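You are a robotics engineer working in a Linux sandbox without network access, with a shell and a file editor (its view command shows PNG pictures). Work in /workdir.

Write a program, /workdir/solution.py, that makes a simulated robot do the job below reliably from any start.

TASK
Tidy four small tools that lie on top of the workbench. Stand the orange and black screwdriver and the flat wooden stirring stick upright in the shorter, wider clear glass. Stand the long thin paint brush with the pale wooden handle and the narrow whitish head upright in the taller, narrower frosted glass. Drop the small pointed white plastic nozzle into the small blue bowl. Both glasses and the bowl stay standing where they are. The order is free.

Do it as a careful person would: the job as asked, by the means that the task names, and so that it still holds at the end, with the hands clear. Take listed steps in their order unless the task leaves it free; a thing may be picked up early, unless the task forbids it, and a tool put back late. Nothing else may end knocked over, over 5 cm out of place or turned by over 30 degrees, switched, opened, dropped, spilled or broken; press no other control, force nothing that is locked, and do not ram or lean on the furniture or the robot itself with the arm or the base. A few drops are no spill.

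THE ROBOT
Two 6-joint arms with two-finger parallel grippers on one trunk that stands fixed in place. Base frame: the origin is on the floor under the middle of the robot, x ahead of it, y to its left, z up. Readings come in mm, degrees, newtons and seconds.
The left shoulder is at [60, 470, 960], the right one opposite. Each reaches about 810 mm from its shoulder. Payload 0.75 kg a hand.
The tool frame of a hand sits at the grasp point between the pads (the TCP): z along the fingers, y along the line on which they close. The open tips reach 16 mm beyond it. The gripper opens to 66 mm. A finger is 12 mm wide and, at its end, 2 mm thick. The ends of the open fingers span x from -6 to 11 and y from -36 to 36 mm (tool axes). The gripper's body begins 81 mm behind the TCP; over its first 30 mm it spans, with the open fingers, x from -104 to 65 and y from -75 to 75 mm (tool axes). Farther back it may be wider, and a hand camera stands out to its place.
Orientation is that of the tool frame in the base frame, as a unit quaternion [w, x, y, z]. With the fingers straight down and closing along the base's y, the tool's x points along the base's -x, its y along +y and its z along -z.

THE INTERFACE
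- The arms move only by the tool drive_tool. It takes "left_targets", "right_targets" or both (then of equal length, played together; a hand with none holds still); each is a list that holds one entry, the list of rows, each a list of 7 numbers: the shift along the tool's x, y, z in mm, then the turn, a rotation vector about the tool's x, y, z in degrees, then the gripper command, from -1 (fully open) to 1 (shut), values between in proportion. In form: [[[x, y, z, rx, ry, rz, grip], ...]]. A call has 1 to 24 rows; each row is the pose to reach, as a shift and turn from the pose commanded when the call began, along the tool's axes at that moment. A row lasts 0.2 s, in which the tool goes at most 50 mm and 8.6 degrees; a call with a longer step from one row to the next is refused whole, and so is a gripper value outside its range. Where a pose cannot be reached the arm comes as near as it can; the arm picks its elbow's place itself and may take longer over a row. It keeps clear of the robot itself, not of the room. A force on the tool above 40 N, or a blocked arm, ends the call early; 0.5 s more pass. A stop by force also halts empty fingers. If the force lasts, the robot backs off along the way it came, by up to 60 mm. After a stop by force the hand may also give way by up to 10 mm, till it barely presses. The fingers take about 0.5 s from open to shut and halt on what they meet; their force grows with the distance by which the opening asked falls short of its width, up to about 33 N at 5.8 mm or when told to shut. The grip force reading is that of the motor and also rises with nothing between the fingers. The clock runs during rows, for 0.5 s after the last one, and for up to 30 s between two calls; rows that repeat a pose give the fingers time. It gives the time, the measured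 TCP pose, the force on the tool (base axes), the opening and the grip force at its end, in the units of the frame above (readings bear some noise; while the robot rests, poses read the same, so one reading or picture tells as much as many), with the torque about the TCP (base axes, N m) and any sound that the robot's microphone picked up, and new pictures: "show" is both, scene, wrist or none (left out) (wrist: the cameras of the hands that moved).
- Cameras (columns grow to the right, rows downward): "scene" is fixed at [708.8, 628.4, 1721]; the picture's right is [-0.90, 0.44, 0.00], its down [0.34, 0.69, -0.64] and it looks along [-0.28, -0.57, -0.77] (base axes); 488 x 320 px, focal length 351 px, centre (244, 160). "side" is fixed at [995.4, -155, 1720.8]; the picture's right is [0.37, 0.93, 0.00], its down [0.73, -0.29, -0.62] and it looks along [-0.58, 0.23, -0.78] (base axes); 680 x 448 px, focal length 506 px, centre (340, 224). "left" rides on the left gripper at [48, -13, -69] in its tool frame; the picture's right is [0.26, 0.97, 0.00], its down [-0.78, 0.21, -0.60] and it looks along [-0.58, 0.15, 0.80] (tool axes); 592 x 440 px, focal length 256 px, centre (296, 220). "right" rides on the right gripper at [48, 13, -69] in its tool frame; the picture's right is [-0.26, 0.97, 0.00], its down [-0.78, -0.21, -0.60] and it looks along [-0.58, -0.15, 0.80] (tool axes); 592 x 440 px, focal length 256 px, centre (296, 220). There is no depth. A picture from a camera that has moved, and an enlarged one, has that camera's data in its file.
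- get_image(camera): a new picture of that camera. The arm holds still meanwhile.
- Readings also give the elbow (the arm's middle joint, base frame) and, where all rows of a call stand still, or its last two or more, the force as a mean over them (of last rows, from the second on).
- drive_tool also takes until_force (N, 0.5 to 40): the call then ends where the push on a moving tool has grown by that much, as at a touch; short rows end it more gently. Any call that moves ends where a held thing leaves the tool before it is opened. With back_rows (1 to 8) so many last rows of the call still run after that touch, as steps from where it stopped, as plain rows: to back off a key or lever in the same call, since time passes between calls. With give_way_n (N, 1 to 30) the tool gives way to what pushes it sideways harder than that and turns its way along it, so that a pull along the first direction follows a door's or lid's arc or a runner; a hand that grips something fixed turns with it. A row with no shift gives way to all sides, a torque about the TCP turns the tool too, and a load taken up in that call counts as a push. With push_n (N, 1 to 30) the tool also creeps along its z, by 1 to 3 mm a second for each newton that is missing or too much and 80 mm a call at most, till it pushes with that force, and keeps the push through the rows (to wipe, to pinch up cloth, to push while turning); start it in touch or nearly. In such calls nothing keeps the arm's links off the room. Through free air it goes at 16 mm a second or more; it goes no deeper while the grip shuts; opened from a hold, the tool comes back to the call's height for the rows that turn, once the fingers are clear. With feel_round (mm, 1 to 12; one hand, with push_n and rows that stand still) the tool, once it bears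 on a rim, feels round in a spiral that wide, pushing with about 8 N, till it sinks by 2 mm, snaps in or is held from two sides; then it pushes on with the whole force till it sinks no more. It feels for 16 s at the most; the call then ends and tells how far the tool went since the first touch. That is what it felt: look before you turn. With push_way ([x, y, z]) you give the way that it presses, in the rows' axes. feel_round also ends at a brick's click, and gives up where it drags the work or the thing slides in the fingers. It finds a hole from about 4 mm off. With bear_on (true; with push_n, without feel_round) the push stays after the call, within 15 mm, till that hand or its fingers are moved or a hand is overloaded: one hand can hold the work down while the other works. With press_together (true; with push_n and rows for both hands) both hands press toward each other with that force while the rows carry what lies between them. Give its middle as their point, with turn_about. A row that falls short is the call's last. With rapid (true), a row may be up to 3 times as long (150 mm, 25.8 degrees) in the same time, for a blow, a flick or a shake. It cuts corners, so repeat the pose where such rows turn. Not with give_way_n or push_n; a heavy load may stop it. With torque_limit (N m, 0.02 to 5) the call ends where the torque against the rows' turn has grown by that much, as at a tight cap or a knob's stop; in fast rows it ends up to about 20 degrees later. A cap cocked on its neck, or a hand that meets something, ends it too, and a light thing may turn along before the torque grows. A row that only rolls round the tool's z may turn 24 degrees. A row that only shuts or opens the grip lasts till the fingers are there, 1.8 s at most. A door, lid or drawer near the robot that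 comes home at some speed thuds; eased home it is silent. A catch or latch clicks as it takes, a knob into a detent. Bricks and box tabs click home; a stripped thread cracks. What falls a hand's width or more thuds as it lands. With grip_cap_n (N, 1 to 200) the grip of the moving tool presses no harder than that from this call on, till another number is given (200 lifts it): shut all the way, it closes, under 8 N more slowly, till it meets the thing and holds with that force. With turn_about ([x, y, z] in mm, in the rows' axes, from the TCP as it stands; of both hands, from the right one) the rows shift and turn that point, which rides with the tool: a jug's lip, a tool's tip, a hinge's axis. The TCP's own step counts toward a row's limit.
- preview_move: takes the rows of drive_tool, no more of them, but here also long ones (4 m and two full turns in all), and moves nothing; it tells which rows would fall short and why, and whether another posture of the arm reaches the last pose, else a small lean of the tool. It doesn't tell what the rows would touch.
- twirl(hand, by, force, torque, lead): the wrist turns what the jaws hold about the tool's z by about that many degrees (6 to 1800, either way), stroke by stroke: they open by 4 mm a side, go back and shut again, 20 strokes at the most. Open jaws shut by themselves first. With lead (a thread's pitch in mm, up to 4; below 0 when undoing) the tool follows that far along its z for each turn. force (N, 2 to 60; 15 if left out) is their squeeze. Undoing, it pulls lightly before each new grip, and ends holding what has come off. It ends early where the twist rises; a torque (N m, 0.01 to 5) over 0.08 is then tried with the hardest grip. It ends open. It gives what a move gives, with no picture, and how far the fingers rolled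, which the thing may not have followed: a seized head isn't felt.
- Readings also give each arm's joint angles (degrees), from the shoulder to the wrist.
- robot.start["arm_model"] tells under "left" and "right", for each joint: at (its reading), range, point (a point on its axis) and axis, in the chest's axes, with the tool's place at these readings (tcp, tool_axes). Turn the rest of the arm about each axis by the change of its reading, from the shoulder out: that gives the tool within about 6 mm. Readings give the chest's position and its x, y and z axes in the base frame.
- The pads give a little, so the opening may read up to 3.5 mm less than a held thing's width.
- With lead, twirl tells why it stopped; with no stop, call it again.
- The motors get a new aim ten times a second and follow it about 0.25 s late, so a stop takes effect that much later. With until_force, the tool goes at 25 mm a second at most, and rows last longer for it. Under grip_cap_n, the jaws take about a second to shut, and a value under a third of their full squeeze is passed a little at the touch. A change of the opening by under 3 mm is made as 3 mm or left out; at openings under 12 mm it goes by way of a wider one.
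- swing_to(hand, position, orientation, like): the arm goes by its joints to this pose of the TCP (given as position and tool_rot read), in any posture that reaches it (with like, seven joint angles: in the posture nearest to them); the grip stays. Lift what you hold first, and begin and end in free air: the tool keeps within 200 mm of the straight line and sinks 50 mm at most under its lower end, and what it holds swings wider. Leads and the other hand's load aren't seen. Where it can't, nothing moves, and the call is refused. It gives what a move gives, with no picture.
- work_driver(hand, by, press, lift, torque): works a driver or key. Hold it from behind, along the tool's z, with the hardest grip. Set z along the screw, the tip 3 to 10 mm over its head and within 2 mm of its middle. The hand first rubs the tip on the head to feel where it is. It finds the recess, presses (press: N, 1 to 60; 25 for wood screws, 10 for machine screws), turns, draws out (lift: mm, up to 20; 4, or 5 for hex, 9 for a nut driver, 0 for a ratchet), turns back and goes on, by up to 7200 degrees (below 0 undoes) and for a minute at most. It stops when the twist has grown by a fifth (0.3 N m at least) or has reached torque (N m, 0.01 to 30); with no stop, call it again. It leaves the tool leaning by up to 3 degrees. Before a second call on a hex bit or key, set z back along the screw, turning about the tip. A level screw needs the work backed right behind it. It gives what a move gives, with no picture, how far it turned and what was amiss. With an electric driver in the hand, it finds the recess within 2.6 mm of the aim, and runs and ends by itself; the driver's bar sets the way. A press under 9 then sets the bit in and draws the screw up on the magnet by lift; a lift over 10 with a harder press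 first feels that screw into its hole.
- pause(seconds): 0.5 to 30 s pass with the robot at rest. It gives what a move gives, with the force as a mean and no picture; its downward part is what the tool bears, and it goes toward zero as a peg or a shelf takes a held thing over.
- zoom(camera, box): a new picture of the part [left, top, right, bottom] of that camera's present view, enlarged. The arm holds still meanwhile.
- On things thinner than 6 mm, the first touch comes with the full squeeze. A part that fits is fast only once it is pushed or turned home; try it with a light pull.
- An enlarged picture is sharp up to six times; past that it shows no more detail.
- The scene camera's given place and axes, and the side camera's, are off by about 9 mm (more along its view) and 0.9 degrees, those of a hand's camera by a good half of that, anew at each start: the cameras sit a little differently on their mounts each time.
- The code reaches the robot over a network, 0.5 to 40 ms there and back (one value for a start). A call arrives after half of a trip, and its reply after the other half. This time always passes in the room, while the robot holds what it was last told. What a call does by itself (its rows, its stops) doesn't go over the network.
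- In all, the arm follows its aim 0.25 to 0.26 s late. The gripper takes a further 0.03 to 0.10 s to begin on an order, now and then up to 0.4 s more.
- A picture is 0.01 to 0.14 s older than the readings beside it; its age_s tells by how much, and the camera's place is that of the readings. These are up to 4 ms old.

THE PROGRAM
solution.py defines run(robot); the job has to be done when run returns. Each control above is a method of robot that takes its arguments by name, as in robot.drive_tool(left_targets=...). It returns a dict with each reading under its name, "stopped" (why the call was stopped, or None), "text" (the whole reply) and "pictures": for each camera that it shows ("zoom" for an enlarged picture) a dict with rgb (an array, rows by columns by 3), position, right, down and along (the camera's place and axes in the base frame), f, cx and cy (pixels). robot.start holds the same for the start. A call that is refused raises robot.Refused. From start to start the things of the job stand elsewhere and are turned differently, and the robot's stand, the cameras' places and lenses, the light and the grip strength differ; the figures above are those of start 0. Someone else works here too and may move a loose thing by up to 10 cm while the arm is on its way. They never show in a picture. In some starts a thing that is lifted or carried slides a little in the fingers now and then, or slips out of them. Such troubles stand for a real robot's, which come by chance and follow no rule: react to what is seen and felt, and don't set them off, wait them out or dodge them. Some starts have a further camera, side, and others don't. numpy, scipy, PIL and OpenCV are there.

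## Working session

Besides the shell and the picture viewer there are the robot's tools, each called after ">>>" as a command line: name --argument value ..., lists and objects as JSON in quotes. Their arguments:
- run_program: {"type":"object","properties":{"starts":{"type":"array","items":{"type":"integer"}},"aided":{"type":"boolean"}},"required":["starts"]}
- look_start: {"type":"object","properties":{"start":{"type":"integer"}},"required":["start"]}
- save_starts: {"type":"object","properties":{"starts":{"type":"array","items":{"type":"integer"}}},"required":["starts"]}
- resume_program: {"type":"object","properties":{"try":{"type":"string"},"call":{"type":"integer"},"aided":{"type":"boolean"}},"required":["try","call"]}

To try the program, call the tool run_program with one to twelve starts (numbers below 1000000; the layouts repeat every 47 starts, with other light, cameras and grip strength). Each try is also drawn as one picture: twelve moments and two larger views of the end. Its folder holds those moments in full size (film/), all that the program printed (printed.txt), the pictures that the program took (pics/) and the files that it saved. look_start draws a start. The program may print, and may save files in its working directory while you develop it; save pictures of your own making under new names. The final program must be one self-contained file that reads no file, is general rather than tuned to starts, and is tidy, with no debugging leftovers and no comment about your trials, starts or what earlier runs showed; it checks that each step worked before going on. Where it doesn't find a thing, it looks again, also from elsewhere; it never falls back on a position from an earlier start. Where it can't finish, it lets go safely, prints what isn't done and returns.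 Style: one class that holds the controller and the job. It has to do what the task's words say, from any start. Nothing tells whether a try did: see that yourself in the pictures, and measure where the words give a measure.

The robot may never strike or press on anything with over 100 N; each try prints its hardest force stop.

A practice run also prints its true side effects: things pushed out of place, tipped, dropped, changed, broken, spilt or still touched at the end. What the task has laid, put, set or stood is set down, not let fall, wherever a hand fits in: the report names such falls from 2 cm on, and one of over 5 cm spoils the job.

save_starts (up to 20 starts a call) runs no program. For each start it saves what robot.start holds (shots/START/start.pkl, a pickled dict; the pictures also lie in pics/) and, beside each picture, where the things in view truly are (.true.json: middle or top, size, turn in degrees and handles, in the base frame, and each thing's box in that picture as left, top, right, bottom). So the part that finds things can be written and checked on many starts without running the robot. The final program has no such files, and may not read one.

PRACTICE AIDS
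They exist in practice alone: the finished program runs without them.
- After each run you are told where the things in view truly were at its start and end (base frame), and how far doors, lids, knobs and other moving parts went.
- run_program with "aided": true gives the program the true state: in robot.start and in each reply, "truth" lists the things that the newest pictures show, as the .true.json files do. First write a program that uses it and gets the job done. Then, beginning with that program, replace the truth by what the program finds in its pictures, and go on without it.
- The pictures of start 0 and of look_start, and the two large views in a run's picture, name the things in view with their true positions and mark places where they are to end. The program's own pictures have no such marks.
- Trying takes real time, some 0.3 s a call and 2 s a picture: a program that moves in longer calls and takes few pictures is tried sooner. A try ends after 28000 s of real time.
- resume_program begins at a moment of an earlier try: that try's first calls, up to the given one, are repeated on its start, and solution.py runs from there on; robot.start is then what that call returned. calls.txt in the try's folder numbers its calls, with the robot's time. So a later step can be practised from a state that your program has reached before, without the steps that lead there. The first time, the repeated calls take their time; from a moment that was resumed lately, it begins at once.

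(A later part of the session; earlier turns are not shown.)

```bash
cd /workdir && cat dev/src/10_geometry.py dev/src/20_cameras.py
```

```text
import cv2
import numpy as np
from contextlib import suppress
from itertools import product
from types import SimpleNamespace as Record
from scipy.optimize import least_squares
from scipy.spatial import cKDTree
from scipy.spatial.transform import Rotation

UP = np.array([0.0, 0.0, 1.0])
HANDS = ("left", "right")
BENCH_HEIGHT = 880.0  # nominal; refined from the pictures
FULL_OPENING = 66.0
TIP_REACH = 16.0  # of the fingertips beyond the grasp point
JOINTS = [0, 1, 3, 4, 5, 6]  # the third of the seven listed joints does not move
POINTING_AHEAD = np.array([[0.0, 0.0, 1.0], [0.0, 1.0, 0.0], [-1.0, 0.0, 0.0]])


# ---------------------------------------------------------------- poses and arms

def norm(v):
    return np.linalg.norm(v, axis=-1)


def unit(v):
    v = np.asarray(v, float)
    return v / (norm(v)[..., None] + 1e-12)


def heading(degrees):
    """Level unit vectors at these angles from the base's x."""
    a = np.radians(degrees)
    return np.stack([np.cos(a), np.sin(a), np.zeros_like(a)], -1)


def ring(centre, radius):
    return centre + radius * heading(np.arange(0.0, 360, 90))


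def turn(vector):
    """Rotation matrices of rotation vectors in degrees."""
    return Rotation.from_rotvec(vector, degrees=True).as_matrix()


def turn_of(matrix):
    return Rotation.from_matrix(matrix).as_rotvec(degrees=True)


def pose(rotation, position):
    """4 x 4 poses; both arguments may carry leading dimensions."""
    rotation, position = np.asarray(rotation, float), np.asarray(position, float)
    result = np.zeros(np.broadcast_shapes(rotation.shape[:-2], position.shape[:-1]) + (4, 4))
    result[..., :3, :3], result[..., :3, 3], result[..., 3, 3] = rotation, position, 1
    return result


def shifted(frame, shift):
    return pose(frame[..., :3, :3], frame[..., :3, 3] + shift)


def backed(tool, distance):
    """Tool poses drawn back along the fingers."""
    return shifted(tool, -np.asarray(distance)[..., None] * tool[..., :3, 2])


def placed(frame, points):
    """Points (n, 3) given in a frame, or in each of many, in the base frame."""
    return points @ np.swapaxes(frame[..., :3, :3], -1, -2) + frame[..., None, :3, 3]


def axes(z, x):
    """Rotation whose z axis is z and whose x axis is as near to x as can be."""
    z, x = np.broadcast_arrays(unit(z), x)
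    y = unit(np.cross(z, x))
    return np.stack([np.cross(y, z), y, z], -1)


def gap(a, b):
    """Distance and angle between two poses."""
    return norm(b[:3, 3] - a[:3, 3]), norm(turn_of(a[:3, :3].T @ b[:3, :3]))


def between(a, b, fractions):
    """Poses on the straight way from a to b."""
    fractions = np.asarray(fractions, float)[:, None]
    rotation = a[:3, :3] @ turn(fractions * turn_of(a[:3, :3].T @ b[:3, :3]))
    return pose(rotation, a[:3, 3] + fractions * (b[:3, 3] - a[:3, 3]))


def other_hand(hand):
    return HANDS[hand == HANDS[0]]


def arm_from_model(model, chest):
    point, at = np.array(model["point"]) + chest, np.array(model["at"])
    upper, sign = point[3] - point[1], np.sign(model["axis"][0][2])
    return Record(shoulder=point[1], upper=norm(upper), fore=norm(point[5] - point[3]),
                  hand=norm(np.array(model["tcp"]) + chest - point[5]),
                  rise=np.degrees(np.arctan2(upper[2], upper @ heading(sign * at[0]))) + at[1],
                  sign=sign, range=np.array(model["range"])[JOINTS])


def forearm_axes(arm, q):
    angles = np.stack([arm.sign * q[..., 0], q[..., 1] + q[..., 2] - 90], -1)
    matrix = Rotation.from_euler("ZY", angles.reshape(-1, 2), degrees=True).as_matrix()
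    return matrix.reshape(q.shape[:-1] + (3, 3))


def forward(arm, q):
    """Tool pose, elbow and wrist at the joint angles q (..., 6)."""
    rise = np.radians(arm.rise - q[..., 1:2])
    elbow = arm.shoulder + arm.upper * (heading(arm.sign * q[..., 0]) * np.cos(rise) + UP * np.sin(rise))
    forearm = forearm_axes(arm, q)
    wrist = elbow + arm.fore * forearm[..., 0]
    angles = (q[..., 3:] * [arm.sign, 1, arm.sign]).reshape(-1, 3)
    bend = Rotation.from_euler("XYX", angles, degrees=True).as_matrix().reshape(forearm.shape)
    rotation = forearm @ bend @ POINTING_AHEAD
    return pose(rotation, wrist + arm.hand * rotation[..., 2]), elbow, wrist


def inverse(arm, tool):
    """Joint angles (elbow up, wrist bent forward) for tool poses; NaN where the arm is too short."""
    wrist = tool[..., :3, 3] - arm.hand * tool[..., :3, 2] - arm.shoulder
    reach = norm(wrist)
    with np.errstate(invalid="ignore"):
        above = np.degrees(np.arccos((reach ** 2 + arm.upper ** 2 - arm.fore ** 2) / (2 * reach * arm.upper)))
        below = np.degrees(np.arccos((reach ** 2 + arm.fore ** 2 - arm.upper ** 2) / (2 * reach * arm.fore)))
    slope = np.degrees(np.arcsin(wrist[..., 2] / reach))
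    q = np.zeros(reach.shape + (6,))
    q[..., 0] = arm.sign * np.degrees(np.arctan2(wrist[..., 1], wrist[..., 0]))
    q[..., 1] = arm.rise - slope - above
    q[..., 2] = 90 - q[..., 1] - slope + below
    m = np.swapaxes(forearm_axes(arm, np.nan_to_num(q)), -1, -2) @ tool[..., :3, :3] @ POINTING_AHEAD.T
    q[..., 3] = arm.sign * np.degrees(np.arctan2(m[..., 1, 0], -m[..., 2, 0]))
    q[..., 4] = np.degrees(np.arccos(np.clip(m[..., 0, 0], -1, 1)))
    q[..., 5] = arm.sign * np.degrees(np.arctan2(m[..., 0, 1], m[..., 0, 2]))
    return q


def joint_room(arm, q):
    """Degrees left to the nearest joint limit, a straight wrist or (two millimetres for one) a stretched arm."""
    to_limit = np.minimum(q - arm.range[:, 0], arm.range[:, 1] - q).min(-1)
    bend = np.radians(np.maximum(q[..., 2] - 90 + arm.rise, 0))
    to_stretched = ((arm.upper + arm.fore) * (1 - np.cos(bend / 2)) - 3) / 2
    return np.nan_to_num(np.min([to_limit, to_stretched, q[..., 4] - 10], 0), nan=-90)


def friction_lead(arm, q, way):
    """How far (degrees) a command must run ahead of each joint that last moved the given way."""
    load = np.clip(norm((forward(arm, q)[2] - arm.shoulder)[..., :2]) - 330, -50, 280)[..., None]
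    band = np.array([0.15, 0.7, 0.4, 0.15, 0.3, 0.15]) + load * np.array([0, 0.0025, 0, 0, 0, 0])
    sag = np.array([0, 0.2, 0, 0, 0.2, 0]) + load * np.array([0, 0.006, 0, 0, 0, 0])
    return way * band - sag


def eased(waypoints, arm, speed):
    """Rows of joint angles through the waypoints, starting and ending gently."""
    dense = np.concatenate([np.linspace(a, b, 12, endpoint=False) for a, b in zip(waypoints, waypoints[1:])]
                           + [waypoints[-1:]])
    tools = forward(arm, dense)[0]
    turns = norm(turn_of(np.swapaxes(tools[:-1, :3, :3], 1, 2) @ tools[1:, :3, :3]))
    steps = np.max([norm(np.diff(tools[:, :3, 3], axis=0)) / speed, turns * 5.5 / speed,
                    np.abs(np.diff(dense, axis=0)).max(1) * 4 / speed], 0)
    covered = np.concatenate([[0], np.cumsum(steps + 1e-6)])
    pace = np.ones(int(covered[-1]) + 1 + 2 * (covered[-1] > 1))
    pace[[0, -1]] = 0.4
    marks = np.cumsum(pace) / pace.sum() * covered[-1]
    return np.stack([np.interp(marks, covered, column) for column in dense.T], -1)


# ---------------------------------------------------------------- cameras, aligned on the bench's grain

MAP_CORNER, MAP_SHAPE = np.array([150.0, -400.0]), (800, 1050)  # top view of the bench, 1 mm a pixel
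PATCH = 40


def view_of(name, picture, frame=None):
    """A picture with its camera's pose (columns: right, down, along): as the robot gives it, and as believed."""
    rotation = Rotation.from_matrix(np.column_stack([picture["right"], picture["down"], picture["along"]]))
    given = pose(rotation.as_matrix(), picture["position"])
    view = Record(name=name, rgb=np.asarray(picture["rgb"]), given=given, frame=given if frame is None else frame,
                  f=picture["f"], centre=np.array([picture["cx"], picture["cy"]]) - 0.5, cache={})
    view.wood = wood_colour(view)
    return view


def project(view, points, frame=None):
    """Pixels and depths of points in the base frame."""
    frame = view.frame if frame is None else frame
    local = (points - frame[:3, 3]) @ frame[:3, :3]
    return local[..., :2] / np.maximum(local[..., 2:], 1) * view.f + view.centre, local[..., 2]


def on_level(view, pixels, height, frame=None):
    """Where the rays of these pixels meet a level plane."""
    frame = view.frame if frame is None else frame
    local = np.concatenate([(pixels - view.centre) / view.f, np.ones(pixels.shape[:-1] + (1,))], -1)
    ray = local @ frame[:3, :3].T
    return frame[:3, 3] + ray * (height - frame[2, 3]) / np.minimum(ray[..., 2:], -1e-3)


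def inside(view, pixels, margin=0):
    rows, columns = view.rgb.shape[:2]
    return np.all((pixels >= margin) & (pixels <= np.array([columns, rows]) - 1 - margin), -1)


def lookup(image, pixels):
    """Interpolated image values at pixels (..., 2); zero outside the picture."""
    flat = pixels.reshape(-1, 2).astype(np.float32)
    padded = np.concatenate([flat, np.zeros((1024 - len(flat) % 1024, 2), np.float32)]).reshape(-1, 1024, 2)
    values = cv2.remap(image, padded, None, cv2.INTER_LINEAR)
    return values.reshape((-1,) + image.shape[2:])[:len(flat)].reshape(pixels.shape[:-1] + image.shape[2:])


def blur(image, sigma):
    return cv2.GaussianBlur(image, (0, 0), sigma)


def map_points(cells, height):
    """Base-frame points of map cells (row, column)."""
    cells = np.asarray(cells, float)
    return np.concatenate([cells + MAP_CORNER, np.full(cells.shape[:-1] + (1,), height)], -1)


def shades(rgb):
    """Logarithmic lightness, yellowness and redness."""
    r, g, b = np.moveaxis(np.log(np.asarray(rgb, np.float32) + 8), -1, 0)
    return np.stack([(r + g + b) / 3, (r + g) / 2 - b, r - g], -1)


def wood_colour(view):
    """The bench's shade in this picture: the commonest light, yellowish one where the bench may be."""
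    cells = np.mgrid[150:MAP_SHAPE[0]:8, 150:MAP_SHAPE[1] - 100:8].reshape(2, -1).T
    pixels, depth = project(view, map_points(cells, BENCH_HEIGHT))
    seen = shades(lookup(view.rgb, pixels[inside(view, pixels) & (depth > 20)]))
    seen = seen[(seen[:, 0] > 4.5) & (seen[:, 1] > 0.15) & (seen[:, 1] < 0.8) & (seen[:, 2] > 0.02)]
    if len(seen) < 20:
        return np.array([5.2, 0.4, 0.16], np.float32)
    return np.median(seen[seen[:, 0] >= np.percentile(seen[:, 0], 30)], 0)


def top_view(view, height):
    """The bench's fine grain and paint spots from above, with a weight that is zero where hidden."""
    if "grain" not in view.cache:
        off = shades(blur(view.rgb, 0.8)) - view.wood
        bench = (off[..., 0] > -0.45) & (off[..., 1] < 0.25) & (np.abs(off[..., 2] - 0.3 * off[..., 1]) < 0.1)
        light = np.log(view.rgb[..., 1].astype(np.float32) + view.rgb[..., 2] + 10)
        view.cache["grain"] = light, cv2.erode(bench.astype(np.float32), np.ones((5, 5)))
    to_camera = np.linalg.inv(view.frame)[:3] @ np.array(
        [[0, 1, MAP_CORNER[0]], [1, 0, MAP_CORNER[1]], [0, 0, height], [0, 0, 1]])
    lens = np.array([[view.f, 0, view.centre[0]], [0, view.f, view.centre[1]], [0, 0, 1]])
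    light, bench = (cv2.warpPerspective(image, lens @ to_camera, MAP_SHAPE[::-1],
                                        flags=cv2.INTER_LINEAR | cv2.WARP_INVERSE_MAP)
                    for image in view.cache["grain"])
    rows, columns = np.ogrid[:MAP_SHAPE[0], :MAP_SHAPE[1]]
    depth = (to_camera[2, 0] * columns + to_camera[2, 1] * rows + to_camera[2, 2]).astype(np.float32)
    pixel_area = depth * depth * depth / np.float32(view.f ** 2 * (view.frame[2, 3] - height))
    bench = ((bench > 0.99) & (depth > 20) & (pixel_area < 9)).astype(np.float32)
    fine, coarse = (blur(light * bench, s) / (blur(bench, s) + 1e-4) for s in (0.9, 4))
    return np.clip(fine - coarse, -0.07, 0.07) * bench, bench / (1 + pixel_area * pixel_area)


def match_patches(top, reference, radius, most=220):
    """Cells of a top view, and the cells of the reference where the same grain lies."""
    (grain, weight), (known, known_weight) = top, reference
    half = PATCH // 2
    filled = cv2.blur((weight > 0).astype(np.float32), (PATCH, PATCH))
    stride = int(np.clip(np.sqrt(np.sum((filled > 0.7) & (known_weight > 0)) / most), 8, 40))
    edge = half + radius
    cells = np.mgrid[edge:MAP_SHAPE[0] - edge:stride, edge:MAP_SHAPE[1] - edge:stride].reshape(2, -1).T
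    pairs = []
    for row, column in cells[(filled[tuple(cells.T)] > 0.7) & (known_weight[tuple(cells.T)] > 0)]:
        patch = grain[row - half:row + half + 1, column - half:column + half + 1]
        window = known[row - edge:row + edge + 1, column - edge:column + edge + 1]
        score = cv2.matchTemplate(window, patch, cv2.TM_CCORR_NORMED)
        i, j = np.unravel_index(np.argmax(score), score.shape)
        if score[i, j] > 0.3 and 0 < min(i, j) and max(i, j) < 2 * radius:
            s = score[i - 1:i + 2, j - 1:j + 2]
            slope = np.array([s[2, 1] - s[0, 1], s[1, 2] - s[1, 0]]) / 2
            bend = np.array([s[2, 1] + s[0, 1], s[1, 2] + s[1, 0]]) - 2 * s[1, 1]
            if bend.max() < -0.012:
                pairs.append([row, column, *(np.array([row + i, column + j]) - radius - slope / bend)])
    pairs = np.array(pairs, float).reshape(-1, 4)
    return pairs[:, :2], pairs[:, 2:]


def agreeing(cells, others, tolerance):
    """Marks the matches that one view of a plane explains."""
    if len(cells) < 8:
        return np.zeros(len(cells), bool)
    warp, marks = cv2.findHomography(cells, others, cv2.RANSAC, tolerance, maxIters=20000, confidence=0.999)
    return np.zeros(len(cells), bool) if warp is None else marks.ravel() > 0


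def nudged(frame, change):
    """A pose turned about its own origin (degrees) and shifted (mm), in base axes."""
    return pose(turn(change[:3]) @ frame[:3, :3], frame[:3, 3] + change[3:6])


def softened(errors):
    """Residuals whose squares grow only logarithmically."""
    return np.sign(errors) * np.sqrt(np.log1p(errors ** 2))


def align(view, bench_map, height):
    """Corrects the view's pose so that its grain falls on the map; returns the number of matches."""
    start, best = view.frame, (0, view.frame)
    retries = [sign * axis for axis in np.eye(3) * 4 for sign in (1, -1)]
    for radius, change in [(14, np.zeros(3)), (55, np.zeros(3))] + [(35, turned) for turned in retries]:
        view.frame = pose(turn(change) @ start[:3, :3], start[:3, 3])
        for reach, tolerance in ((radius, 2.5), (9, 1.5), (4, 1.0)):
            cells, others = match_patches(top_view(view, height), bench_map, reach)
            good = agreeing(cells, others, tolerance)
            if good.sum() < 10:
                break
            pixels, depth = project(view, map_points(cells[good], height))
            targets, noise = map_points(others[good], height), 0.5 + 0.4 * view.f / depth[:, None]

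            def misfit(x):
                errors = (project(view, targets, nudged(start, x))[0] - pixels) / noise
                return np.concatenate([softened(errors).ravel(), x[:3] / 3, x[3:] / 6])

            guess = np.concatenate([turn_of(view.frame[:3, :3] @ start[:3, :3].T), (view.frame - start)[:3, 3]])
            view.frame = nudged(start, least_squares(misfit, guess, method="lm").x)
        else:
            shift, angle = gap(view.given, view.frame)
            if shift < 60 and angle < 12 and good.sum() > best[0]:
                best = good.sum(), view.frame
            if best[0] >= 35 and good.mean() > 0.55:
                break
    view.frame = best[1]
    return best[0]


def merge(tops):
    total = sum(weight for _, weight in tops)
    return sum(grain * weight for grain, weight in tops) / (total + 1e-6), total


def adjust(views, height):
    """Fits the poses of all views, and the bench's height, to each other and to the given poses."""
    tops, links = [top_view(view, height) for view in views], []
    for i, first in enumerate(views):
        for j, second in enumerate(views[:i]):
            cells, others = match_patches(tops[i], tops[j], 8, most=90)
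            good = agreeing(cells, others, 1.2)
            if good.sum() >= 12:
                pixels, depth = project(second, map_points(others[good], height))
                links.append((i, j, project(first, map_points(cells[good], height))[0], pixels,
                              0.5 + 0.6 * second.f / depth[:, None]))
    doubt = np.array([[2.5] * 3 + [6.0] * 3 if view.name in HANDS else [0.55] * 3 + [6.0] * 3 for view in views])

    def misfit(x):
        changes = x[:-1].reshape(-1, 6)
        frames = [nudged(view.given, change) for view, change in zip(views, changes)]
        parts = [(changes / doubt).ravel(), [(x[-1] - BENCH_HEIGHT) / 3]]
        for i, j, pixels, others, noise in links:
            seen = project(views[j], on_level(views[i], pixels, x[-1], frames[i]), frames[j])[0]
            parts.append(softened((seen - others) / noise).ravel())
        return np.concatenate(parts)

    guess = [[*turn_of(v.frame[:3, :3] @ v.given[:3, :3].T), *(v.frame - v.given)[:3, 3]] for v in views]
    x = least_squares(misfit, np.append(guess, height), method="lm", max_nfev=1500).x
    for view, change in zip(views, x[:-1].reshape(-1, 6)):
        view.frame = nudged(view.given, change)
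    return x[-1]


def stitch(tiles):
    """One view from enlarged pictures that a camera took at the same enlargement."""
    centre = np.max([tile.centre for tile in tiles], 0)
    corners = [np.round(centre - tile.centre).astype(int) for tile in tiles]
    rows, columns = tiles[0].rgb.shape[:2]
    right, bottom = np.max(corners, 0)
    rgb = np.zeros((bottom + rows, right + columns, 3), np.uint8)
    darkest = min(tiles, key=lambda tile: tile.wood[0])
    for tile, (left, top) in zip(tiles, corners):  # each has its own exposure
        rgb[top:top + rows, left:left + columns] = tile.rgb * np.exp(darkest.wood[0] - tile.wood[0])
    return Record(**{**vars(darkest), "rgb": rgb, "centre": centre, "cache": {}})


def measured_mount(views, mount):
    """A hand camera's pose in the tool frame, from where its views show the open fingertips."""
    light = np.max([view.rgb[..., 1] / np.exp(view.wood[0]) for view in views], 0)
    _, labels, patches, _ = cv2.connectedComponentsWithStats((light < 0.55).astype(np.uint8))
    pixels = np.argwhere((labels > 0) & (patches[labels, cv2.CC_STAT_AREA] > 5000))[:, ::-1]
    fingers = []
    for side in (1, -1):
        corners = np.array([[x, side * y, TIP_REACH] for x in (-6, 6) for y in (33, 35)])
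        tip, root = project(views[0], np.array([corners.mean(0), [0, side * 36, -15]]), mount)[0]
        ways = heading(np.degrees(np.arctan2(*(tip - root)[::-1])) + np.arange(-40, 41, 10))[:, :2].T
        near = pixels[norm(pixels - tip) < 70]
        if len(near) == 0:
            return None
        fingers.append((corners, ways, (near @ ways).max(0) + 0.5))

    def misfit(shift):
        reaches = [(project(views[0], corners, shifted(mount, shift))[0] @ ways).max(0) - seen
                   for corners, ways, seen in fingers]
        return np.concatenate([*reaches, shift / 6])

    fit = least_squares(misfit, np.zeros(3))
    return shifted(mount, fit.x) if np.abs(fit.fun).max() < 4 else None
```

```bash
cd /workdir && cat dev/src/30_things.py
```

```text
# ---------------------------------------------------------------- the things, fitted to the pictures
# A thing's frame has its origin at the end that is to point down, and its z along the thing.

def line(start, end):
    return np.linspace(start, end, 13)[1::2]


def turned_shape(profile, rings, colours, glass=False):
    """A round body from (height, radius) pairs, arcs that show as edges, and stretches of one colour.

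    Its x is turned toward the camera, and angles count from there. The outline runs anticlockwise."""
    heights, radii = np.array(profile, float).T

    def surface(height, angle, beyond=0.0):
        return heading(angle) * (np.interp(height, heights, radii) + beyond)[..., None] + np.multiply.outer(height, UP)

    sides = [line(low, high) for low, high in zip(heights, heights[1:]) if high - low > 7]
    outline = [surface(side, 90.0) for side in sides] + [surface(side[::-1], -90.0) for side in sides]
    outline += [surface(height, line(a, b)) for height, ends in rings for a, b in zip(ends, ends[1:])]
    spots = [(colour, np.concatenate([surface(line(low, high), angle, *beyond) for angle in angles]))
             for colour, low, high, angles, *beyond in colours]
    return Record(heights=heights, radii=radii, length=heights[-1], flat=False, glass=glass,
                  outline=np.array(outline), spots=spots)


def flat_shape(length, width, thickness):
    """A wooden strip with its x across its faces."""
    x, y, cuts = thickness / 2, width / 2, np.linspace(0, length, 9)
    outline = [line((a, b, low), (a, b, high)) for low, high in zip(cuts, cuts[1:])
               for a, b in ((x, y), (x, -y), (-x, y))]
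    outline += [line((a, -y, end), (a, y, end)) for end in (0, length) for a in (x, -x)]
    spots = [("wood", np.concatenate([line((x, b, 0), (x, b, length)) for b in (-y / 2, y / 2)]))]
    return Record(heights=cuts, radii=np.full(len(cuts), y), length=length, flat=True, glass=False,
                  thickness=thickness, outline=np.array(outline), spots=spots)


def glass_shape(foot_radius, rim_radius, height):
    return turned_shape(np.linspace((0, foot_radius), (height, rim_radius), 6).tolist(),
                        [(4.0, (-80, -40, 0, 40, 80)), (height, (110, 180, 250))],
                        [("wood", 10, height - 10, (-40, 40))], glass=True)


FRONT, ROUND, FACE = (-70, 70), (-90, 90, 270), (-25, 25)
SHAPES = {
    "screwdriver": turned_shape(
        [(0, 9), (3, 13), (10, 16), (30, 16.5), (50, 16.3), (65, 15), (77, 13), (85, 12.3), (95, 13.5), (101, 11.5),
         (103, 3), (136, 3), (170, 3), (200, 3), (204, 1.5)],
        [(3, ROUND), (15, FRONT), (77, FRONT), (101, ROUND)],
        [("orange", 3, 13, FACE), ("black", 20, 72, FACE), ("orange", 80, 98, FACE), ("grey", 109, 184, FACE),
         ("black", 190, 202, FACE)]),
    "brush": turned_shape(
        [(0, 7), (4, 10.5), (26, 12), (48, 13), (74, 13), (100, 13), (124, 13), (126, 10), (160, 8), (190, 8.5),
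         (220, 9), (250, 7), (280, 4), (285, 2)],
        [(2, ROUND), (48, FRONT), (124, ROUND), (283, ROUND)],
        [("white", 4, 46, FACE), ("grey", 52, 120, FACE), ("wood", 130, 200, FACE), ("wood", 200, 280, FACE)]),
    "stick": flat_shape(280, 24, 5),
    "nozzle": turned_shape(
        [(0, 7.7), (13, 7.7), (34, 4.9), (56, 2)], [(0.0, ROUND)],
        [("white", 2, 26, FACE), ("white", 26, 52, FACE), ("other", 0, 56, (90,), 5), ("other", 0, 56, (-90,), 5),
         ("other", -16, -8, FACE)]),
    "clear glass": glass_shape(31, 36, 98),
    "frosted glass": glass_shape(28.5, 31.5, 115),
    "bowl": turned_shape([(0, 3), (1, 32), (7, 42), (14, 49), (21, 54), (28, 58), (35, 61), (42, 63), (44, 63)],
                         [(43.0, range(0, 361, 30))], [("blue", 15, 35, (130, 180, 230))]),
}
HOMES = {"nozzle": "bowl", "screwdriver": "clear glass", "stick": "clear glass", "brush": "frosted glass"}
FLOORS = {"bowl": 8.0, "clear glass": 15.0, "frosted glass": 9.0}  # inside, over the bench
WALL = 3.0  # of a glass


def middle_of(name, frames):
    return frames[..., :3, 3] + frames[..., :3, 2] * SHAPES[name].length / 2


def ramp(values, zero, one):
    return np.clip((values - zero) / (one - zero), 0, 1)


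def facing(shape, frames, eye):
    """The thing's frames, turned about its axis so that x and y point to the side of the eye."""
    axis = frames[:, :3, 2]
    towards = eye - frames[:, :3, 3]
    if not shape.flat:
        return pose(axes(axis, towards), frames[:, :3, 3])
    signs = np.where(np.einsum("ni,nij->nj", towards, frames[:, :3, :3]) < 0, -1.0, 1.0)
    signs[:, 2] = 1
    return pose(frames[:, :3, :3] * signs[:, None], frames[:, :3, 3])


def pixels_of(view, frames, points):
    """Pixels (frames, points, 2) of a thing's points in each of its frames."""
    local = placed((np.linalg.inv(view.frame) @ frames).astype(np.float32), points.astype(np.float32))
    return local[..., :2] * (view.f / np.maximum(local[..., 2:], 1)) + view.centre.astype(np.float32)


def tones(view):
    """The picture's shades relative to the bench's, and a fourth layer of ones that marks the picture's area."""
    if "tones" not in view.cache:
        off = shades(blur(view.rgb, 0.7)) - view.wood
        view.cache["tones"] = np.dstack([off, np.ones(off.shape[:2])]).astype(np.float32)
    return view.cache["tones"]


def edge_marks(view, shape, frames, reach):
    """For each piece of the outline: how steady a step the picture has across it, and how much of it shows."""
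    pieces = shape.outline.shape[:2]
    pixels = pixels_of(view, frames, shape.outline.reshape(-1, 3)).reshape(len(frames), *pieces, 2)
    run = np.gradient(pixels, axis=2)
    spacing = norm(run)[..., None] + 1e-6
    across = run[..., ::-1] * np.float32([reach, -reach]) / spacing
    one, other = lookup(tones(view), pixels + across), lookup(tones(view), pixels - across)
    steps = (one - other)[..., :3] * np.float32([1, 1.5, 2.5])
    step = steps.mean(2)
    steady = np.square(step).sum(-1) / (np.square(steps).sum(-1).mean(2) + 0.04 ** 2)
    shown = one[..., 3] * other[..., 3] * (np.maximum(one[..., 0], other[..., 0]) > -1.0)
    if shape.glass:  # a glass dims the wood behind it a little; before other things it hardly shows
        steady *= (step[..., 0] + step[..., 1] < 0) * ramp(norm(step), 0.9, 0.5)
        shown *= 0.2 + 0.8 * likeness("wood", other)
    return steady, shown.mean(2) * np.minimum(spacing.mean((2, 3)) / 2, 1)


def likeness(colour, tone):
    """From 0 to 1, how well shades relative to the bench's agree with a colour."""
    light, yellow, red = tone[..., 0], tone[..., 1], tone[..., 2]
    if colour == "black":
        return ramp(light, -0.5, -0.9)
    if colour == "orange":
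        return ramp(red, 0.1, 0.22) * ramp(yellow, -0.1, 0.08) * ramp(light, -1.2, -0.8)
    if colour == "blue":
        return ramp(yellow, -0.3, -0.5) * ramp(red, -0.2, -0.35)
    if colour == "wood":
        return ramp(np.abs(yellow), 0.3, 0.15) * ramp(np.abs(red), 0.16, 0.09) * ramp(light, -1.0, -0.7)
    grey = ramp(yellow, -0.06, -0.18) * ramp(red, -0.3, -0.22) * ramp(light, -1.0, -0.7)
    white = grey * ramp(light, -0.5, 0.05)
    return {"grey": grey, "white": white, "other": 1 - white}[colour]


def unhidden(colour, tone):
    """Zero outside the picture and where it is as dark as the robot, unless the colour is dark itself."""
    return tone[..., 3] * (tone[..., 0] > {"black": -9, "blue": -1.2}.get(colour, -1.0))


def rate(views, shape, frames, reach):
    """How well the thing in each frame agrees with the views: as a sum, as a share of what could be, and
    about how many whole views of it there are."""
    score, most = np.zeros((2, len(frames)))
    middle = frames[:, :3, 3].mean(0)
    for view in views:
        turned = facing(shape, frames, view.frame[:3, 3])
        steady, shown = edge_marks(view, shape, turned, max(1.1, reach * view.f / norm(middle - view.frame[:3, 3])))
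        score += ((steady - 0.2) * shown).sum(1)
        most += 0.8 * shown.sum(1)
        for colour, points in shape.spots:
            tone = lookup(tones(view), pixels_of(view, turned, points))
            shown, usual = unhidden(colour, tone), 0.8 if colour in ("black", "wood", "other") else 0.4
            score += 3 * ((likeness(colour, tone) - usual) * shown).mean(1)
            most += 3 * (1 - usual) * shown.mean(1)
    return score, score / (most + 0.15 * len(shape.outline)), most / len(shape.outline)


def varied(frame, changes, pivot):
    """A frame turned about a point on its z and shifted, for each row of changes (degrees, mm) in its axes."""
    rotation = turn(changes[:, :3])
    return frame @ pose(rotation, changes[:, 3:] + pivot * (UP - rotation[..., 2]))


def refine(views, shape, frame, spread, pivot=None):
    """The best frame near this one; spread gives the likely turns and shifts in its axes, about a point on z."""
    pivot = shape.length / 2 if pivot is None else pivot
    random, spread = np.random.default_rng(0), np.array(spread, float)
    sway = spread * [shape.length / 200, shape.length / 200, 0.2, 1, 1, 0.3]  # how far the outline moves, mm
    mean, scatter = np.zeros(6), np.eye(6)
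    for count in [500, 250] + [120] * 14:
        x = np.vstack([mean, random.multivariate_normal(mean, scatter, count)])
        reach = np.clip(0.45 * np.sqrt(np.diag(scatter) @ sway ** 2), 0.9, 3.5)
        scores = rate(views, shape, varied(frame, x * spread, pivot), reach)[0] - 0.5 * np.square(x).sum(1)
        best = x[np.argsort(-scores)[:16]]
        mean, scatter = best.mean(0), 0.2 * scatter + 0.8 * (best - mean).T @ (best - mean) / len(best)
    frames = varied(frame, mean[None] * spread, pivot)
    score, quality, seen = rate(views, shape, frames, 1.2)
    return Record(frame=frames[0], score=score[0], quality=quality[0], seen=seen[0])


def best_apart(points, scores, distance, count):
    """Indices of the highest scores whose points keep a distance from each other."""
    scores, chosen = scores.copy(), []
    while len(chosen) < count and scores.max() > 0:
        chosen.append(np.argmax(scores))
        scores[norm(points - points[chosen[-1]]) < distance] = 0
    return np.array(chosen, int)


def grid(area, step, heights):
    (x0, x1), (y0, y1) = area
    return np.stack(np.meshgrid(np.arange(x0, x1, step), np.arange(y0, y1, step), heights), -1).reshape(-1, 3)


def colour_seeds(views, colour, points):
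    """Those of the points around which most of the views have this colour."""
    scores, around = np.zeros(len(points)), points[:, None] + 5 * heading(np.array([0.0, 120, 240]))
    for view in views:
        tone = lookup(tones(view), project(view, around)[0])
        scores += ((likeness(colour, tone) - 0.3) * unhidden(colour, tone)).sum(1)
    return points[best_apart(points, scores, 9, 60)]


def lying(points, anchors, slopes):
    """Frames in all directions that have one of the anchor heights of their axis at one of the points."""
    index, yaw, slope, anchor = (a.ravel() for a in np.meshgrid(
        np.arange(len(points)), np.arange(0.0, 360, 10), np.radians(slopes), anchors))
    axis = heading(yaw) * np.cos(slope)[:, None] + UP * np.sin(slope)[:, None]
    return pose(axes(axis, UP), points[index] - anchor[:, None] * axis)


def within(area, points, margin=0):
    return np.all((points[..., :2] > area[:, 0] + margin) & (points[..., :2] < area[:, 1] - margin), -1)


def strips(views, shape, height, area):
    """Frames of a flat strip on the bench, wherever the view from above has two such long edges."""
    side, size = 600, 2  # a square of cells, two millimetres each
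    middle = map_points(np.array(MAP_SHAPE) / 2, height + shape.thickness)
    cells = middle + size * (np.dstack([*np.mgrid[:side, :side], np.zeros((side, side))]) - [side / 2, side / 2, 0])
    total = np.zeros((side, side, 4), np.float32)
    for view in views:
        pixels, depth = project(view, cells)
        tone = lookup(tones(view), pixels)
        weight = cv2.erode(likeness("wood", tone) * tone[..., 3], np.ones((3, 3))) / (1 + (depth / view.f) ** 2)
        total += tone * blur(weight.astype(np.float32), 1.5)[..., None] * (weight > 0)[..., None]
    layers = np.float32([total[..., 0] / (total[..., 3] + 1e-6), within(area, cells, 2 * shape.radii[0])])
    frames, scores, offset = [], [], round(shape.radii[0] / size)
    for yaw in np.arange(0, 180, 1.5):
        matrix = cv2.getRotationMatrix2D((side / 2, side / 2), -yaw, 1)
        light, allowed = (cv2.warpAffine(layer, matrix, (side, side)) for layer in layers)
        step = cv2.Sobel(light, -1, 1, 0, ksize=1)
        steady = cv2.blur(step, (1, 17)) ** 2 / (cv2.blur(step * step, (1, 17)) + 0.04 ** 2)
        both = np.sqrt(np.roll(steady, offset, 1) * np.roll(steady, -offset, 1))
        score = cv2.blur(both, (1, round(shape.length / size))) * allowed
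        for _ in range(3):
            row, column = np.unravel_index(np.argmax(score), score.shape)
            y, x = size * (cv2.invertAffineTransform(matrix) @ [column, row, 1] - side / 2)
            centre = middle + [x, y, -shape.thickness / 2]
            frames.append(pose(axes(heading(yaw), UP), centre - heading(yaw) * shape.length / 2))
            scores.append(score[row, column])
            score[:, max(column - offset, 0):column + offset] = 0
    return np.array(frames)[np.argsort(scores)[-60:]]


WORK_AREA = np.array([[160.0, 860], [-380, 700]])
CLUTTER_HEIGHT = 60  # of the tools that lie about
SEEDS = {  # colour, heights of its middle over the bench, where it lies along the thing, slopes of the thing
    "screwdriver": ("orange", [15], [9, 90], [-2.7]),
    "brush": ("grey", [16, 28, 42], [24, 85], [0, 7, 14]),
    "nozzle": ("white", [8], [14, 30], [0]),
}
STANDING, LYING = (0, 0, 0, 4, 4, 0.5), (4, 2.5, 0, 2.5, 4, 7)


def search(views, name, height, area):
    """Fits of a thing that lies or stands anywhere in an area of the bench, the best first."""
    shape, spread = SHAPES[name], STANDING
    if name == "stick":
        frames, spread = strips(views, shape, height, area), (1.5, 0.3, 0, 0.7, 2.5, 15)
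    elif name in SEEDS:
        colour, heights, anchors, slopes = SEEDS[name]
        points = colour_seeds(views, colour, grid(area, 4, height + np.array(heights)))
        frames, spread = lying(points, anchors, slopes), LYING
    else:
        frames = pose(np.eye(3), grid(area, 5, [height]))
    return best_fits(views, shape, frames, spread)


def merit(fit):
    return fit.score * max(fit.quality, 0) ** 3


def best_fits(views, shape, frames, spread, reach=2.5):
    """Fits from the most promising of many frames, the best first."""
    if len(frames) == 0:
        return []
    parts = np.array_split(frames, len(frames) // 2000 + 1)
    scores = np.concatenate([np.prod(np.maximum(rate(views, shape, part, reach)[:2], 0), 0) for part in parts])
    ends = np.hstack([frames[:, :3, 3], frames[:, :3, 3] + shape.length * frames[:, :3, 2]])
    fits = [refine(views, shape, frames[i], spread) for i in best_apart(ends, scores + 1e-9, 25, 4)]
    return sorted(fits, key=merit, reverse=True)


def search_around(views, shape, frame, spread, pivot):
    """Like refine, for a thing that may be so far off that a single fit would catch on a wrong edge."""
    frames = varied(frame, np.random.default_rng(0).standard_normal((6000, 6)) * spread, pivot)
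    return best_fits(views, shape, frames, np.minimum(spread, [2, 2, 8, 4, 4, 8]), reach=4)[0]


def fit_held(views, name, tool, frame):
    """The fit of a thing that was at this frame in the tool's; it may have slid, but is square between the fingers."""
    shape, square = SHAPES[name], np.array([1, 0, 1])
    frame = pose(axes(frame[:3, 2] * square, frame[:3, 0] * square), frame[:3, 3] * square)
    pivot, frame = np.linalg.inv(frame)[2, 3], tool @ frame
    if name == "nozzle":  # the fingers hide most of it
        return refine(views, shape, frame, (0, 0, 0, 4, 2, 4))
    fit = refine(views, shape, frame, (1.5, 3, 2 * shape.flat, 3, 3, 3), pivot)
    for doubtful, swing, slide in ((0.5, 5, 10), (0.43, 30, 25)):
        if fit.quality < doubtful:
            other = search_around(views, shape, frame, (1.5, swing, 2 * shape.flat, 5, 2.5, slide), pivot)
            fit = other if other.score > fit.score + 3 else fit
    return fit


def search_inside(views, name, holder):
    """The best fit of a thing that stands or lies in its glass or bowl."""
    shape, random, count = SHAPES[name], np.random.default_rng(0), 6000
    way = heading(random.uniform(0, 360, count))
    spot = holder[:3, 3] + UP * FLOORS[HOMES[name]] + heading(random.uniform(0, 360, count)) * 22 * np.sqrt(
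        random.random((count, 1)))
    if name == "nozzle":
        frames, spread = pose(axes(way, UP), spot + UP * 10 - way * 22), (10, 8, 0, 3, 4, 4)
    else:
        axis = UP + way * random.uniform(0, 0.6, (count, 1))
        frames = pose(axes(axis, way + random.normal(0, 0.3, (count, 3))), spot)
        spread = (3, 3, 20 * shape.flat, 5, 5, 3)
    return best_fits(views, shape, frames, spread)[0]


def skin(shape):
    """Points about six millimetres apart on a thing's surface."""
    if shape.flat:
        return np.array([(0, y, z) for y in np.linspace(-1, 1, 5) * shape.radii[0]
                         for z in np.arange(0, shape.length + 1, 5)])
    profile = np.column_stack([shape.heights, shape.radii])
    run = np.concatenate([[0], np.cumsum(norm(np.diff(profile, axis=0)))])
    marks = np.linspace(0, run[-1], int(run[-1] / 6) + 2)
    return np.concatenate([heading(np.linspace(0, 360, int(radius) + 4)) * radius + UP * height for height, radius
                           in zip(np.interp(marks, run, shape.heights), np.interp(marks, run, shape.radii))])


def wood_votes(views, points, darkest):
    """In how many views each point lies before bare wood, and in how many before something else."""
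    bare, covered = np.zeros((2,) + points.shape[:-1])
    for view in views:
        tone = lookup(tones(view), project(view, points)[0])
        shown = unhidden("wood" if view.name in HANDS else "black", tone)
        wood = likeness("wood", tone) * ramp(tone[..., 0], darkest, 0.6 * darkest)
        bare, covered = bare + shown * wood, covered + shown * (1 - wood)
    return bare, covered


def bench_area(views, height):
    """The ranges of x and y that the bench's top takes up within the work area."""
    xs, ys = (np.arange(low, high, 4) for low, high in WORK_AREA)
    bare, covered = wood_votes(views, grid(WORK_AREA, 4, [height]).reshape(len(ys), len(xs), 3), -0.45)
    share = bare / (bare + covered + 0.01)
    along_x, along_y = (np.cumsum(np.percentile(share, 70, axis) - 0.85) for axis in (0, 1))
    return np.array([[xs[np.argmin(along_x[:60])], xs[-1]], [ys[np.argmin(along_y[:60])], ys[-1]]])


def clutter(views, height, area, known):
    """Points of the other things on the bench: most views show no bare wood through them."""
    levels = np.arange(20, CLUTTER_HEIGHT + 1, 10)
    cells = grid(area, 6, height + levels).reshape(len(np.arange(*area[1], 6)), -1, len(levels), 3)
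    bare, covered = wood_votes(views, cells, -0.9)
    unknown = within(area, cells, 15) & (cKDTree(known[:, :2]).query(cells[..., :2])[0] > 8)
    solid = unknown & (covered > 2 * bare + 0.5)
    solid = cv2.morphologyEx(np.cumprod(solid, 2).astype(np.uint8), cv2.MORPH_OPEN, np.ones((3, 3)))
    return cells[solid > 0]
```

```bash
cd /workdir && cat dev/src/40_planning.py
```

```text
# ---------------------------------------------------------------- where a hand may go

HOVER = 90.0  # a hand's distance before it goes for a thing, and after it lets go
GRIPS = {  # opening, places along the thing (the best first), the hand's slants toward its top, rolls about it
    "nozzle": [(40, (11,), (0, -15, 15, -30, 30, -45, 45), (0, -10, 10, -20, 20))],
    "stick": [(48, (175, 155, 195, 220, 245, 140), (10, 0, 20, 30, 40, -15, -30), (0,))],
    "screwdriver": [(28, (121, 133), (20, 10, 0, 30, 40, -10, -20), (0, -10, 10, -20, 20)),
                    (56, (90, 60, 35), (0, 15, -15, -30), (0, -10, 10, -20, 20))],
    "brush": [(44, (142, 136, 150, 165, 185, 240), (20, 10, 0, 30, 40), (0, -15, 15, -30, 30)),
              (52, (112, 90), (0, 15, 30, -15, -30), (0, -15, 15, -30, 30))],
}
PRESS = {"stick": 3.0, "nozzle": 1.0}  # how far beyond the touch of the bench the fingertips are sent
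DETOUR = 25.0  # the cost of laying a tool down elsewhere to grip it anew
SQUEEZE = {"nozzle": 14}  # newtons, for what must not be gripped hard
LEANS = {  # ranges of a thing's lean in its glass (degrees) and of its foot's shift the same way
    "screwdriver": ((1, 4), (5, 7)), "stick": ((-2, 9), (0, 20)), "brush": ((3, 5), (-4, -2))}


def hand_balls(opening):
    """Centres and radii of balls that cover the gripper, in the tool frame."""
    finger = [(0, 1, 10, 6), (0, 4, -1, 9), (-6, 8, -17, 10), (6, 8, -17, 10), (-12, 12, -38, 13), (13, 12, -38, 14),
              (-12, 12, -60, 15), (13, 12, -60, 16)]
    return np.array([(x, side * (opening / 2 + y), z, r) for x, y, z, r in finger for side in (1, -1)]
                    + [(0, y, -89, 25) for y in (-56, -28, 0, 28, 56)]
                    + [(45, 0, -82, 28), (-50, 0, -108, 24), (-86, 0, -118, 38), (-10, 0, -122, 34),
                       (0, 0, -162, 36), (0, 0, -200, 42)])


def arm_balls(arm, q, opening, load=None):
    """Centres (..., n, 3) and radii of balls that cover an arm and what it holds; the fingertips come first."""
    tool, elbow, wrist = forward(arm, q)
    hand, steps = hand_balls(opening), np.linspace(0.2, 1, 5)[:, None]
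    centres = [placed(tool @ arm.error, hand[:, :3]), wrist[..., None, :] + steps * (elbow - wrist)[..., None, :],
               arm.shoulder + steps * (elbow - arm.shoulder)[..., None, :]]
    radii = [hand[:, 3], np.full(10, 45.0)]
    if load:
        shape = SHAPES[load.name]
        along = np.linspace(shape.radii[0], shape.length - shape.radii[-1], int(shape.length / 15))
        centres.append(placed(tool @ arm.error @ load.frame, along[:, None] * UP))
        radii.append(np.interp(along, shape.heights, shape.radii))
    return np.concatenate(centres, -2), np.concatenate(radii)


def clearance(room, centres, radii):
    """The least distance from balls to the things, the other arm and (but for the fingertips) the bench."""
    to_things = np.minimum(room.things.query(centres, distance_upper_bound=110)[0], 110)
    to_arm = np.minimum(room.arm.query(centres, distance_upper_bound=160)[0], 160) - 45
    to_bench = centres[..., 2] - room.height + 40 * (np.arange(len(radii)) < 8)
    return (np.min([to_things, to_arm, to_bench], 0) - radii).min(-1)


def strain(arm, q):
    """A cost that grows near the joints' limits and with a straight elbow, whose friction reads as a large force."""
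    spare = joint_room(arm, q)
    return np.where(spare > 1, (6 / np.maximum(spare, 1)) ** 2 + (np.maximum(56 - q[..., 2], 0) / 10) ** 2, np.inf)


def awkwardness(room, arm, tools, opening, load=None, wanted=8.0):
    """A cost for each tool pose (as it would read) that grows near joint limits and obstacles."""
    q = inverse(arm, tools)
    cost = strain(arm, q)
    reached = np.isfinite(cost)
    if reached.any():
        free = clearance(room, *arm_balls(arm, q[reached], opening, load))
        cost[reached] += np.where(free > 1, (wanted / np.maximum(free, 1)) ** 2, np.inf)
    return cost


def hidden_share(eyes, points, centres, radii):
    """The share of the sight lines from eyes (..., 3) to points that balls (..., n, 3) cut."""
    sight = (points - eyes[..., None, :])[..., None, :]
    to_ball = (centres - eyes[..., None, :])[..., None, :, :]
    share = np.clip((to_ball * sight).sum(-1) / (sight * sight).sum(-1), 0, 1)[..., None]
    return (norm(to_ball - share * sight) < radii).any(-1).mean(-1)


def route(room, arm, goal, opening, load, random):
    """Joint waypoints that bow around obstacles to a goal, and the least clearance on the way."""
    steps = np.linspace(0, 1, 31)[:, None]
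    direct, bows = arm.aim + steps * (goal - arm.aim), np.sin(np.pi * steps * [1, 2, 3])
    scale = np.outer([1, 0.5, 0.25], [12, 16, 16, 20, 20, 25])
    mean, scatter, best = np.zeros((3, 6)), scale, (np.inf, direct, -np.inf)
    for attempt in range(12):
        bends = np.concatenate([mean[None], mean + scatter * random.standard_normal((70, 3, 6))])
        paths = direct + bows @ bends
        free = clearance(room, *arm_balls(arm, paths, opening, load))
        spare = np.minimum(joint_room(arm, paths), 8)
        spare -= np.minimum(spare[:, :1], spare[:, -1:])
        cost = (np.square(np.maximum(45 - free, 0) / 10).mean(1) + np.square(np.maximum(12 - free.min(1), 0)) / 10
                + np.square(np.minimum(spare, 0)).sum(1) / 10 + np.square(bends / scale).sum((1, 2)) / 100)
        order = np.argsort(cost)
        if cost[order[0]] < best[0]:
            best = cost[order[0]], paths[order[0]], free[order[0], 1:].min() - min(free[order[0], 0], 0)
        if best[0] < 0.05 or (attempt >= 5 and best[2] > 15):
            break
        mean, scatter = bends[order[:8]].mean(0), 0.4 * scatter + 0.6 * bends[order[:8]].std(0)
    return best[1][1:], best[2]


def fingertips(opening):
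    return np.array([(x, y, TIP_REACH) for x in (-6, 6) for y in (-opening / 2, opening / 2)])


def grips(name, frame, height, opening, places, slants, rolls):
    """Tool poses in a lying thing's frame that pinch it, and what each costs."""
    place, slant, roll, side = (a.ravel() for a in np.meshgrid(places, slants, rolls, (1, -1)))
    fingers = -heading(roll) * np.cos(np.radians(slant))[:, None] - UP * np.sin(np.radians(slant))[:, None]
    grip = pose(axes(fingers, side[:, None] * UP), place[:, None] * UP)
    sunk = height + (name != "stick") - placed(frame @ grip, fingertips(opening))[..., 2].min(1)
    back = np.maximum(sunk / -(frame @ grip)[:, 2, 2], 0)
    grip, body = backed(grip, back), hand_balls(opening)[16:]
    cost = ((place - GRIPS[name][0][1][0]) / 60) ** 2 + ((slant - slants[0]) / 40) ** 2 + (roll / 30) ** 2
    if name != "nozzle":  # the hand's camera had better look toward the foot
        cost += 1.0 * (side < 0)
    if name != "stick":
        cost += (np.maximum(back - 10, 0) / 2) ** 2
    touching = cKDTree(skin(SHAPES[name])).query(placed(grip, body[:, :3]))[0] < body[:, 3]
    return grip, np.where(touching.any(1), np.inf, cost)


def beside(name, frame, points):
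    """How far points lie outside a round thing's side."""
    local = placed(np.linalg.inv(frame), points)
    return norm(local[..., :2]) - np.interp(local[..., 2], SHAPES[name].heights, SHAPES[name].radii)


def rests(name, random, sharing):
    """Frames, relative to its glass or bowl, in which a thing may be let go, and what each costs.

    sharing gives the frames of the tools that are in there already."""
    shape, home, count = SHAPES[name], HOMES[name], 15000 if name == "nozzle" else 5000
    way, spin = heading(random.uniform(0, 360, count)), random.normal(size=(count, 3))
    if name == "nozzle":
        slope, over = random.uniform(-1.5, 1.5, count), random.uniform(9, 24, count)
        axis, aside = unit(way + np.outer(slope, UP)), random.normal(0, 9, (count, 3)) * [1, 1, 0]
        lowest = np.minimum(-shape.radii[0], shape.length * axis[:, 2] - shape.radii[-1])
        frames = pose(axes(axis, spin), aside - 22 * axis * [1, 1, 0] + np.outer(FLOORS[home] + over - lowest, UP))
        return frames, (slope / 1.2) ** 2 + (over / 18) ** 2 + (norm(aside) / 25) ** 2
    lean, shift = (random.uniform(*limits, (count, 1)) for limits in LEANS[name])
    across = way * random.choice([-1, 1], (count, 1)) + 0.25 * spin if shape.flat else spin
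    frames = pose(axes(UP + way * np.tan(np.radians(lean)), across), UP * (FLOORS[home] + 1) + way * shift)
    cost = np.zeros(count)
    if name == "screwdriver":  # it leaves the robot's side of the glass to the stick
        cost += 1 - way[:, 0]
    if shape.flat:
        edges = placed(frames, np.array([(x, y, z) for x in (-2.5, 2.5) for y in (-12, 0, 12) for z in (0, 40, 80)]))
        cost += (np.maximum(beside(home, np.eye(4), edges).max(1) + WALL + 7, 0) / 3.5) ** 2
        for other, frame in sharing.items():
            cost += np.square(np.maximum(7 - beside(other, frame, edges), 0) / 5).reshape(count, -1, 3).max(1).mean(1)
    best = np.argsort(cost)[:600 if shape.flat else 2000]
    return frames[best], cost[best]


def raised(name, frames, share=1.0):
    """A thing's frames on the way from its rest (share 0) to where it is clear above its glass or bowl (1)."""
    rise = share * (SHAPES[HOMES[name]].length - FLOORS[HOMES[name]] + 38)
    return shifted(frames, rise * (UP if name == "nozzle" else frames[..., :3, 2]))


def leaving(name, tools):
    """Where a hand goes when it has let go: up out of the bowl, or back from an upright thing."""
    return raised(name, tools) if name == "nozzle" else backed(tools, HOVER)


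def is_inside(name, frame, home):
    """Whether a tool lies in the bowl, or stands upright on the floor of its glass."""
    if name == "nozzle":
        middle = middle_of(name, frame) - home[:3, 3]
        return norm(middle[:2]) < 45 and middle[2] < 40
    foot = frame[:3, 3] - home[:3, 3]
    return norm(foot[:2]) < 30 and foot[2] < FLOORS[HOMES[name]] + 20 and frame[2, 2] > 0.8
```

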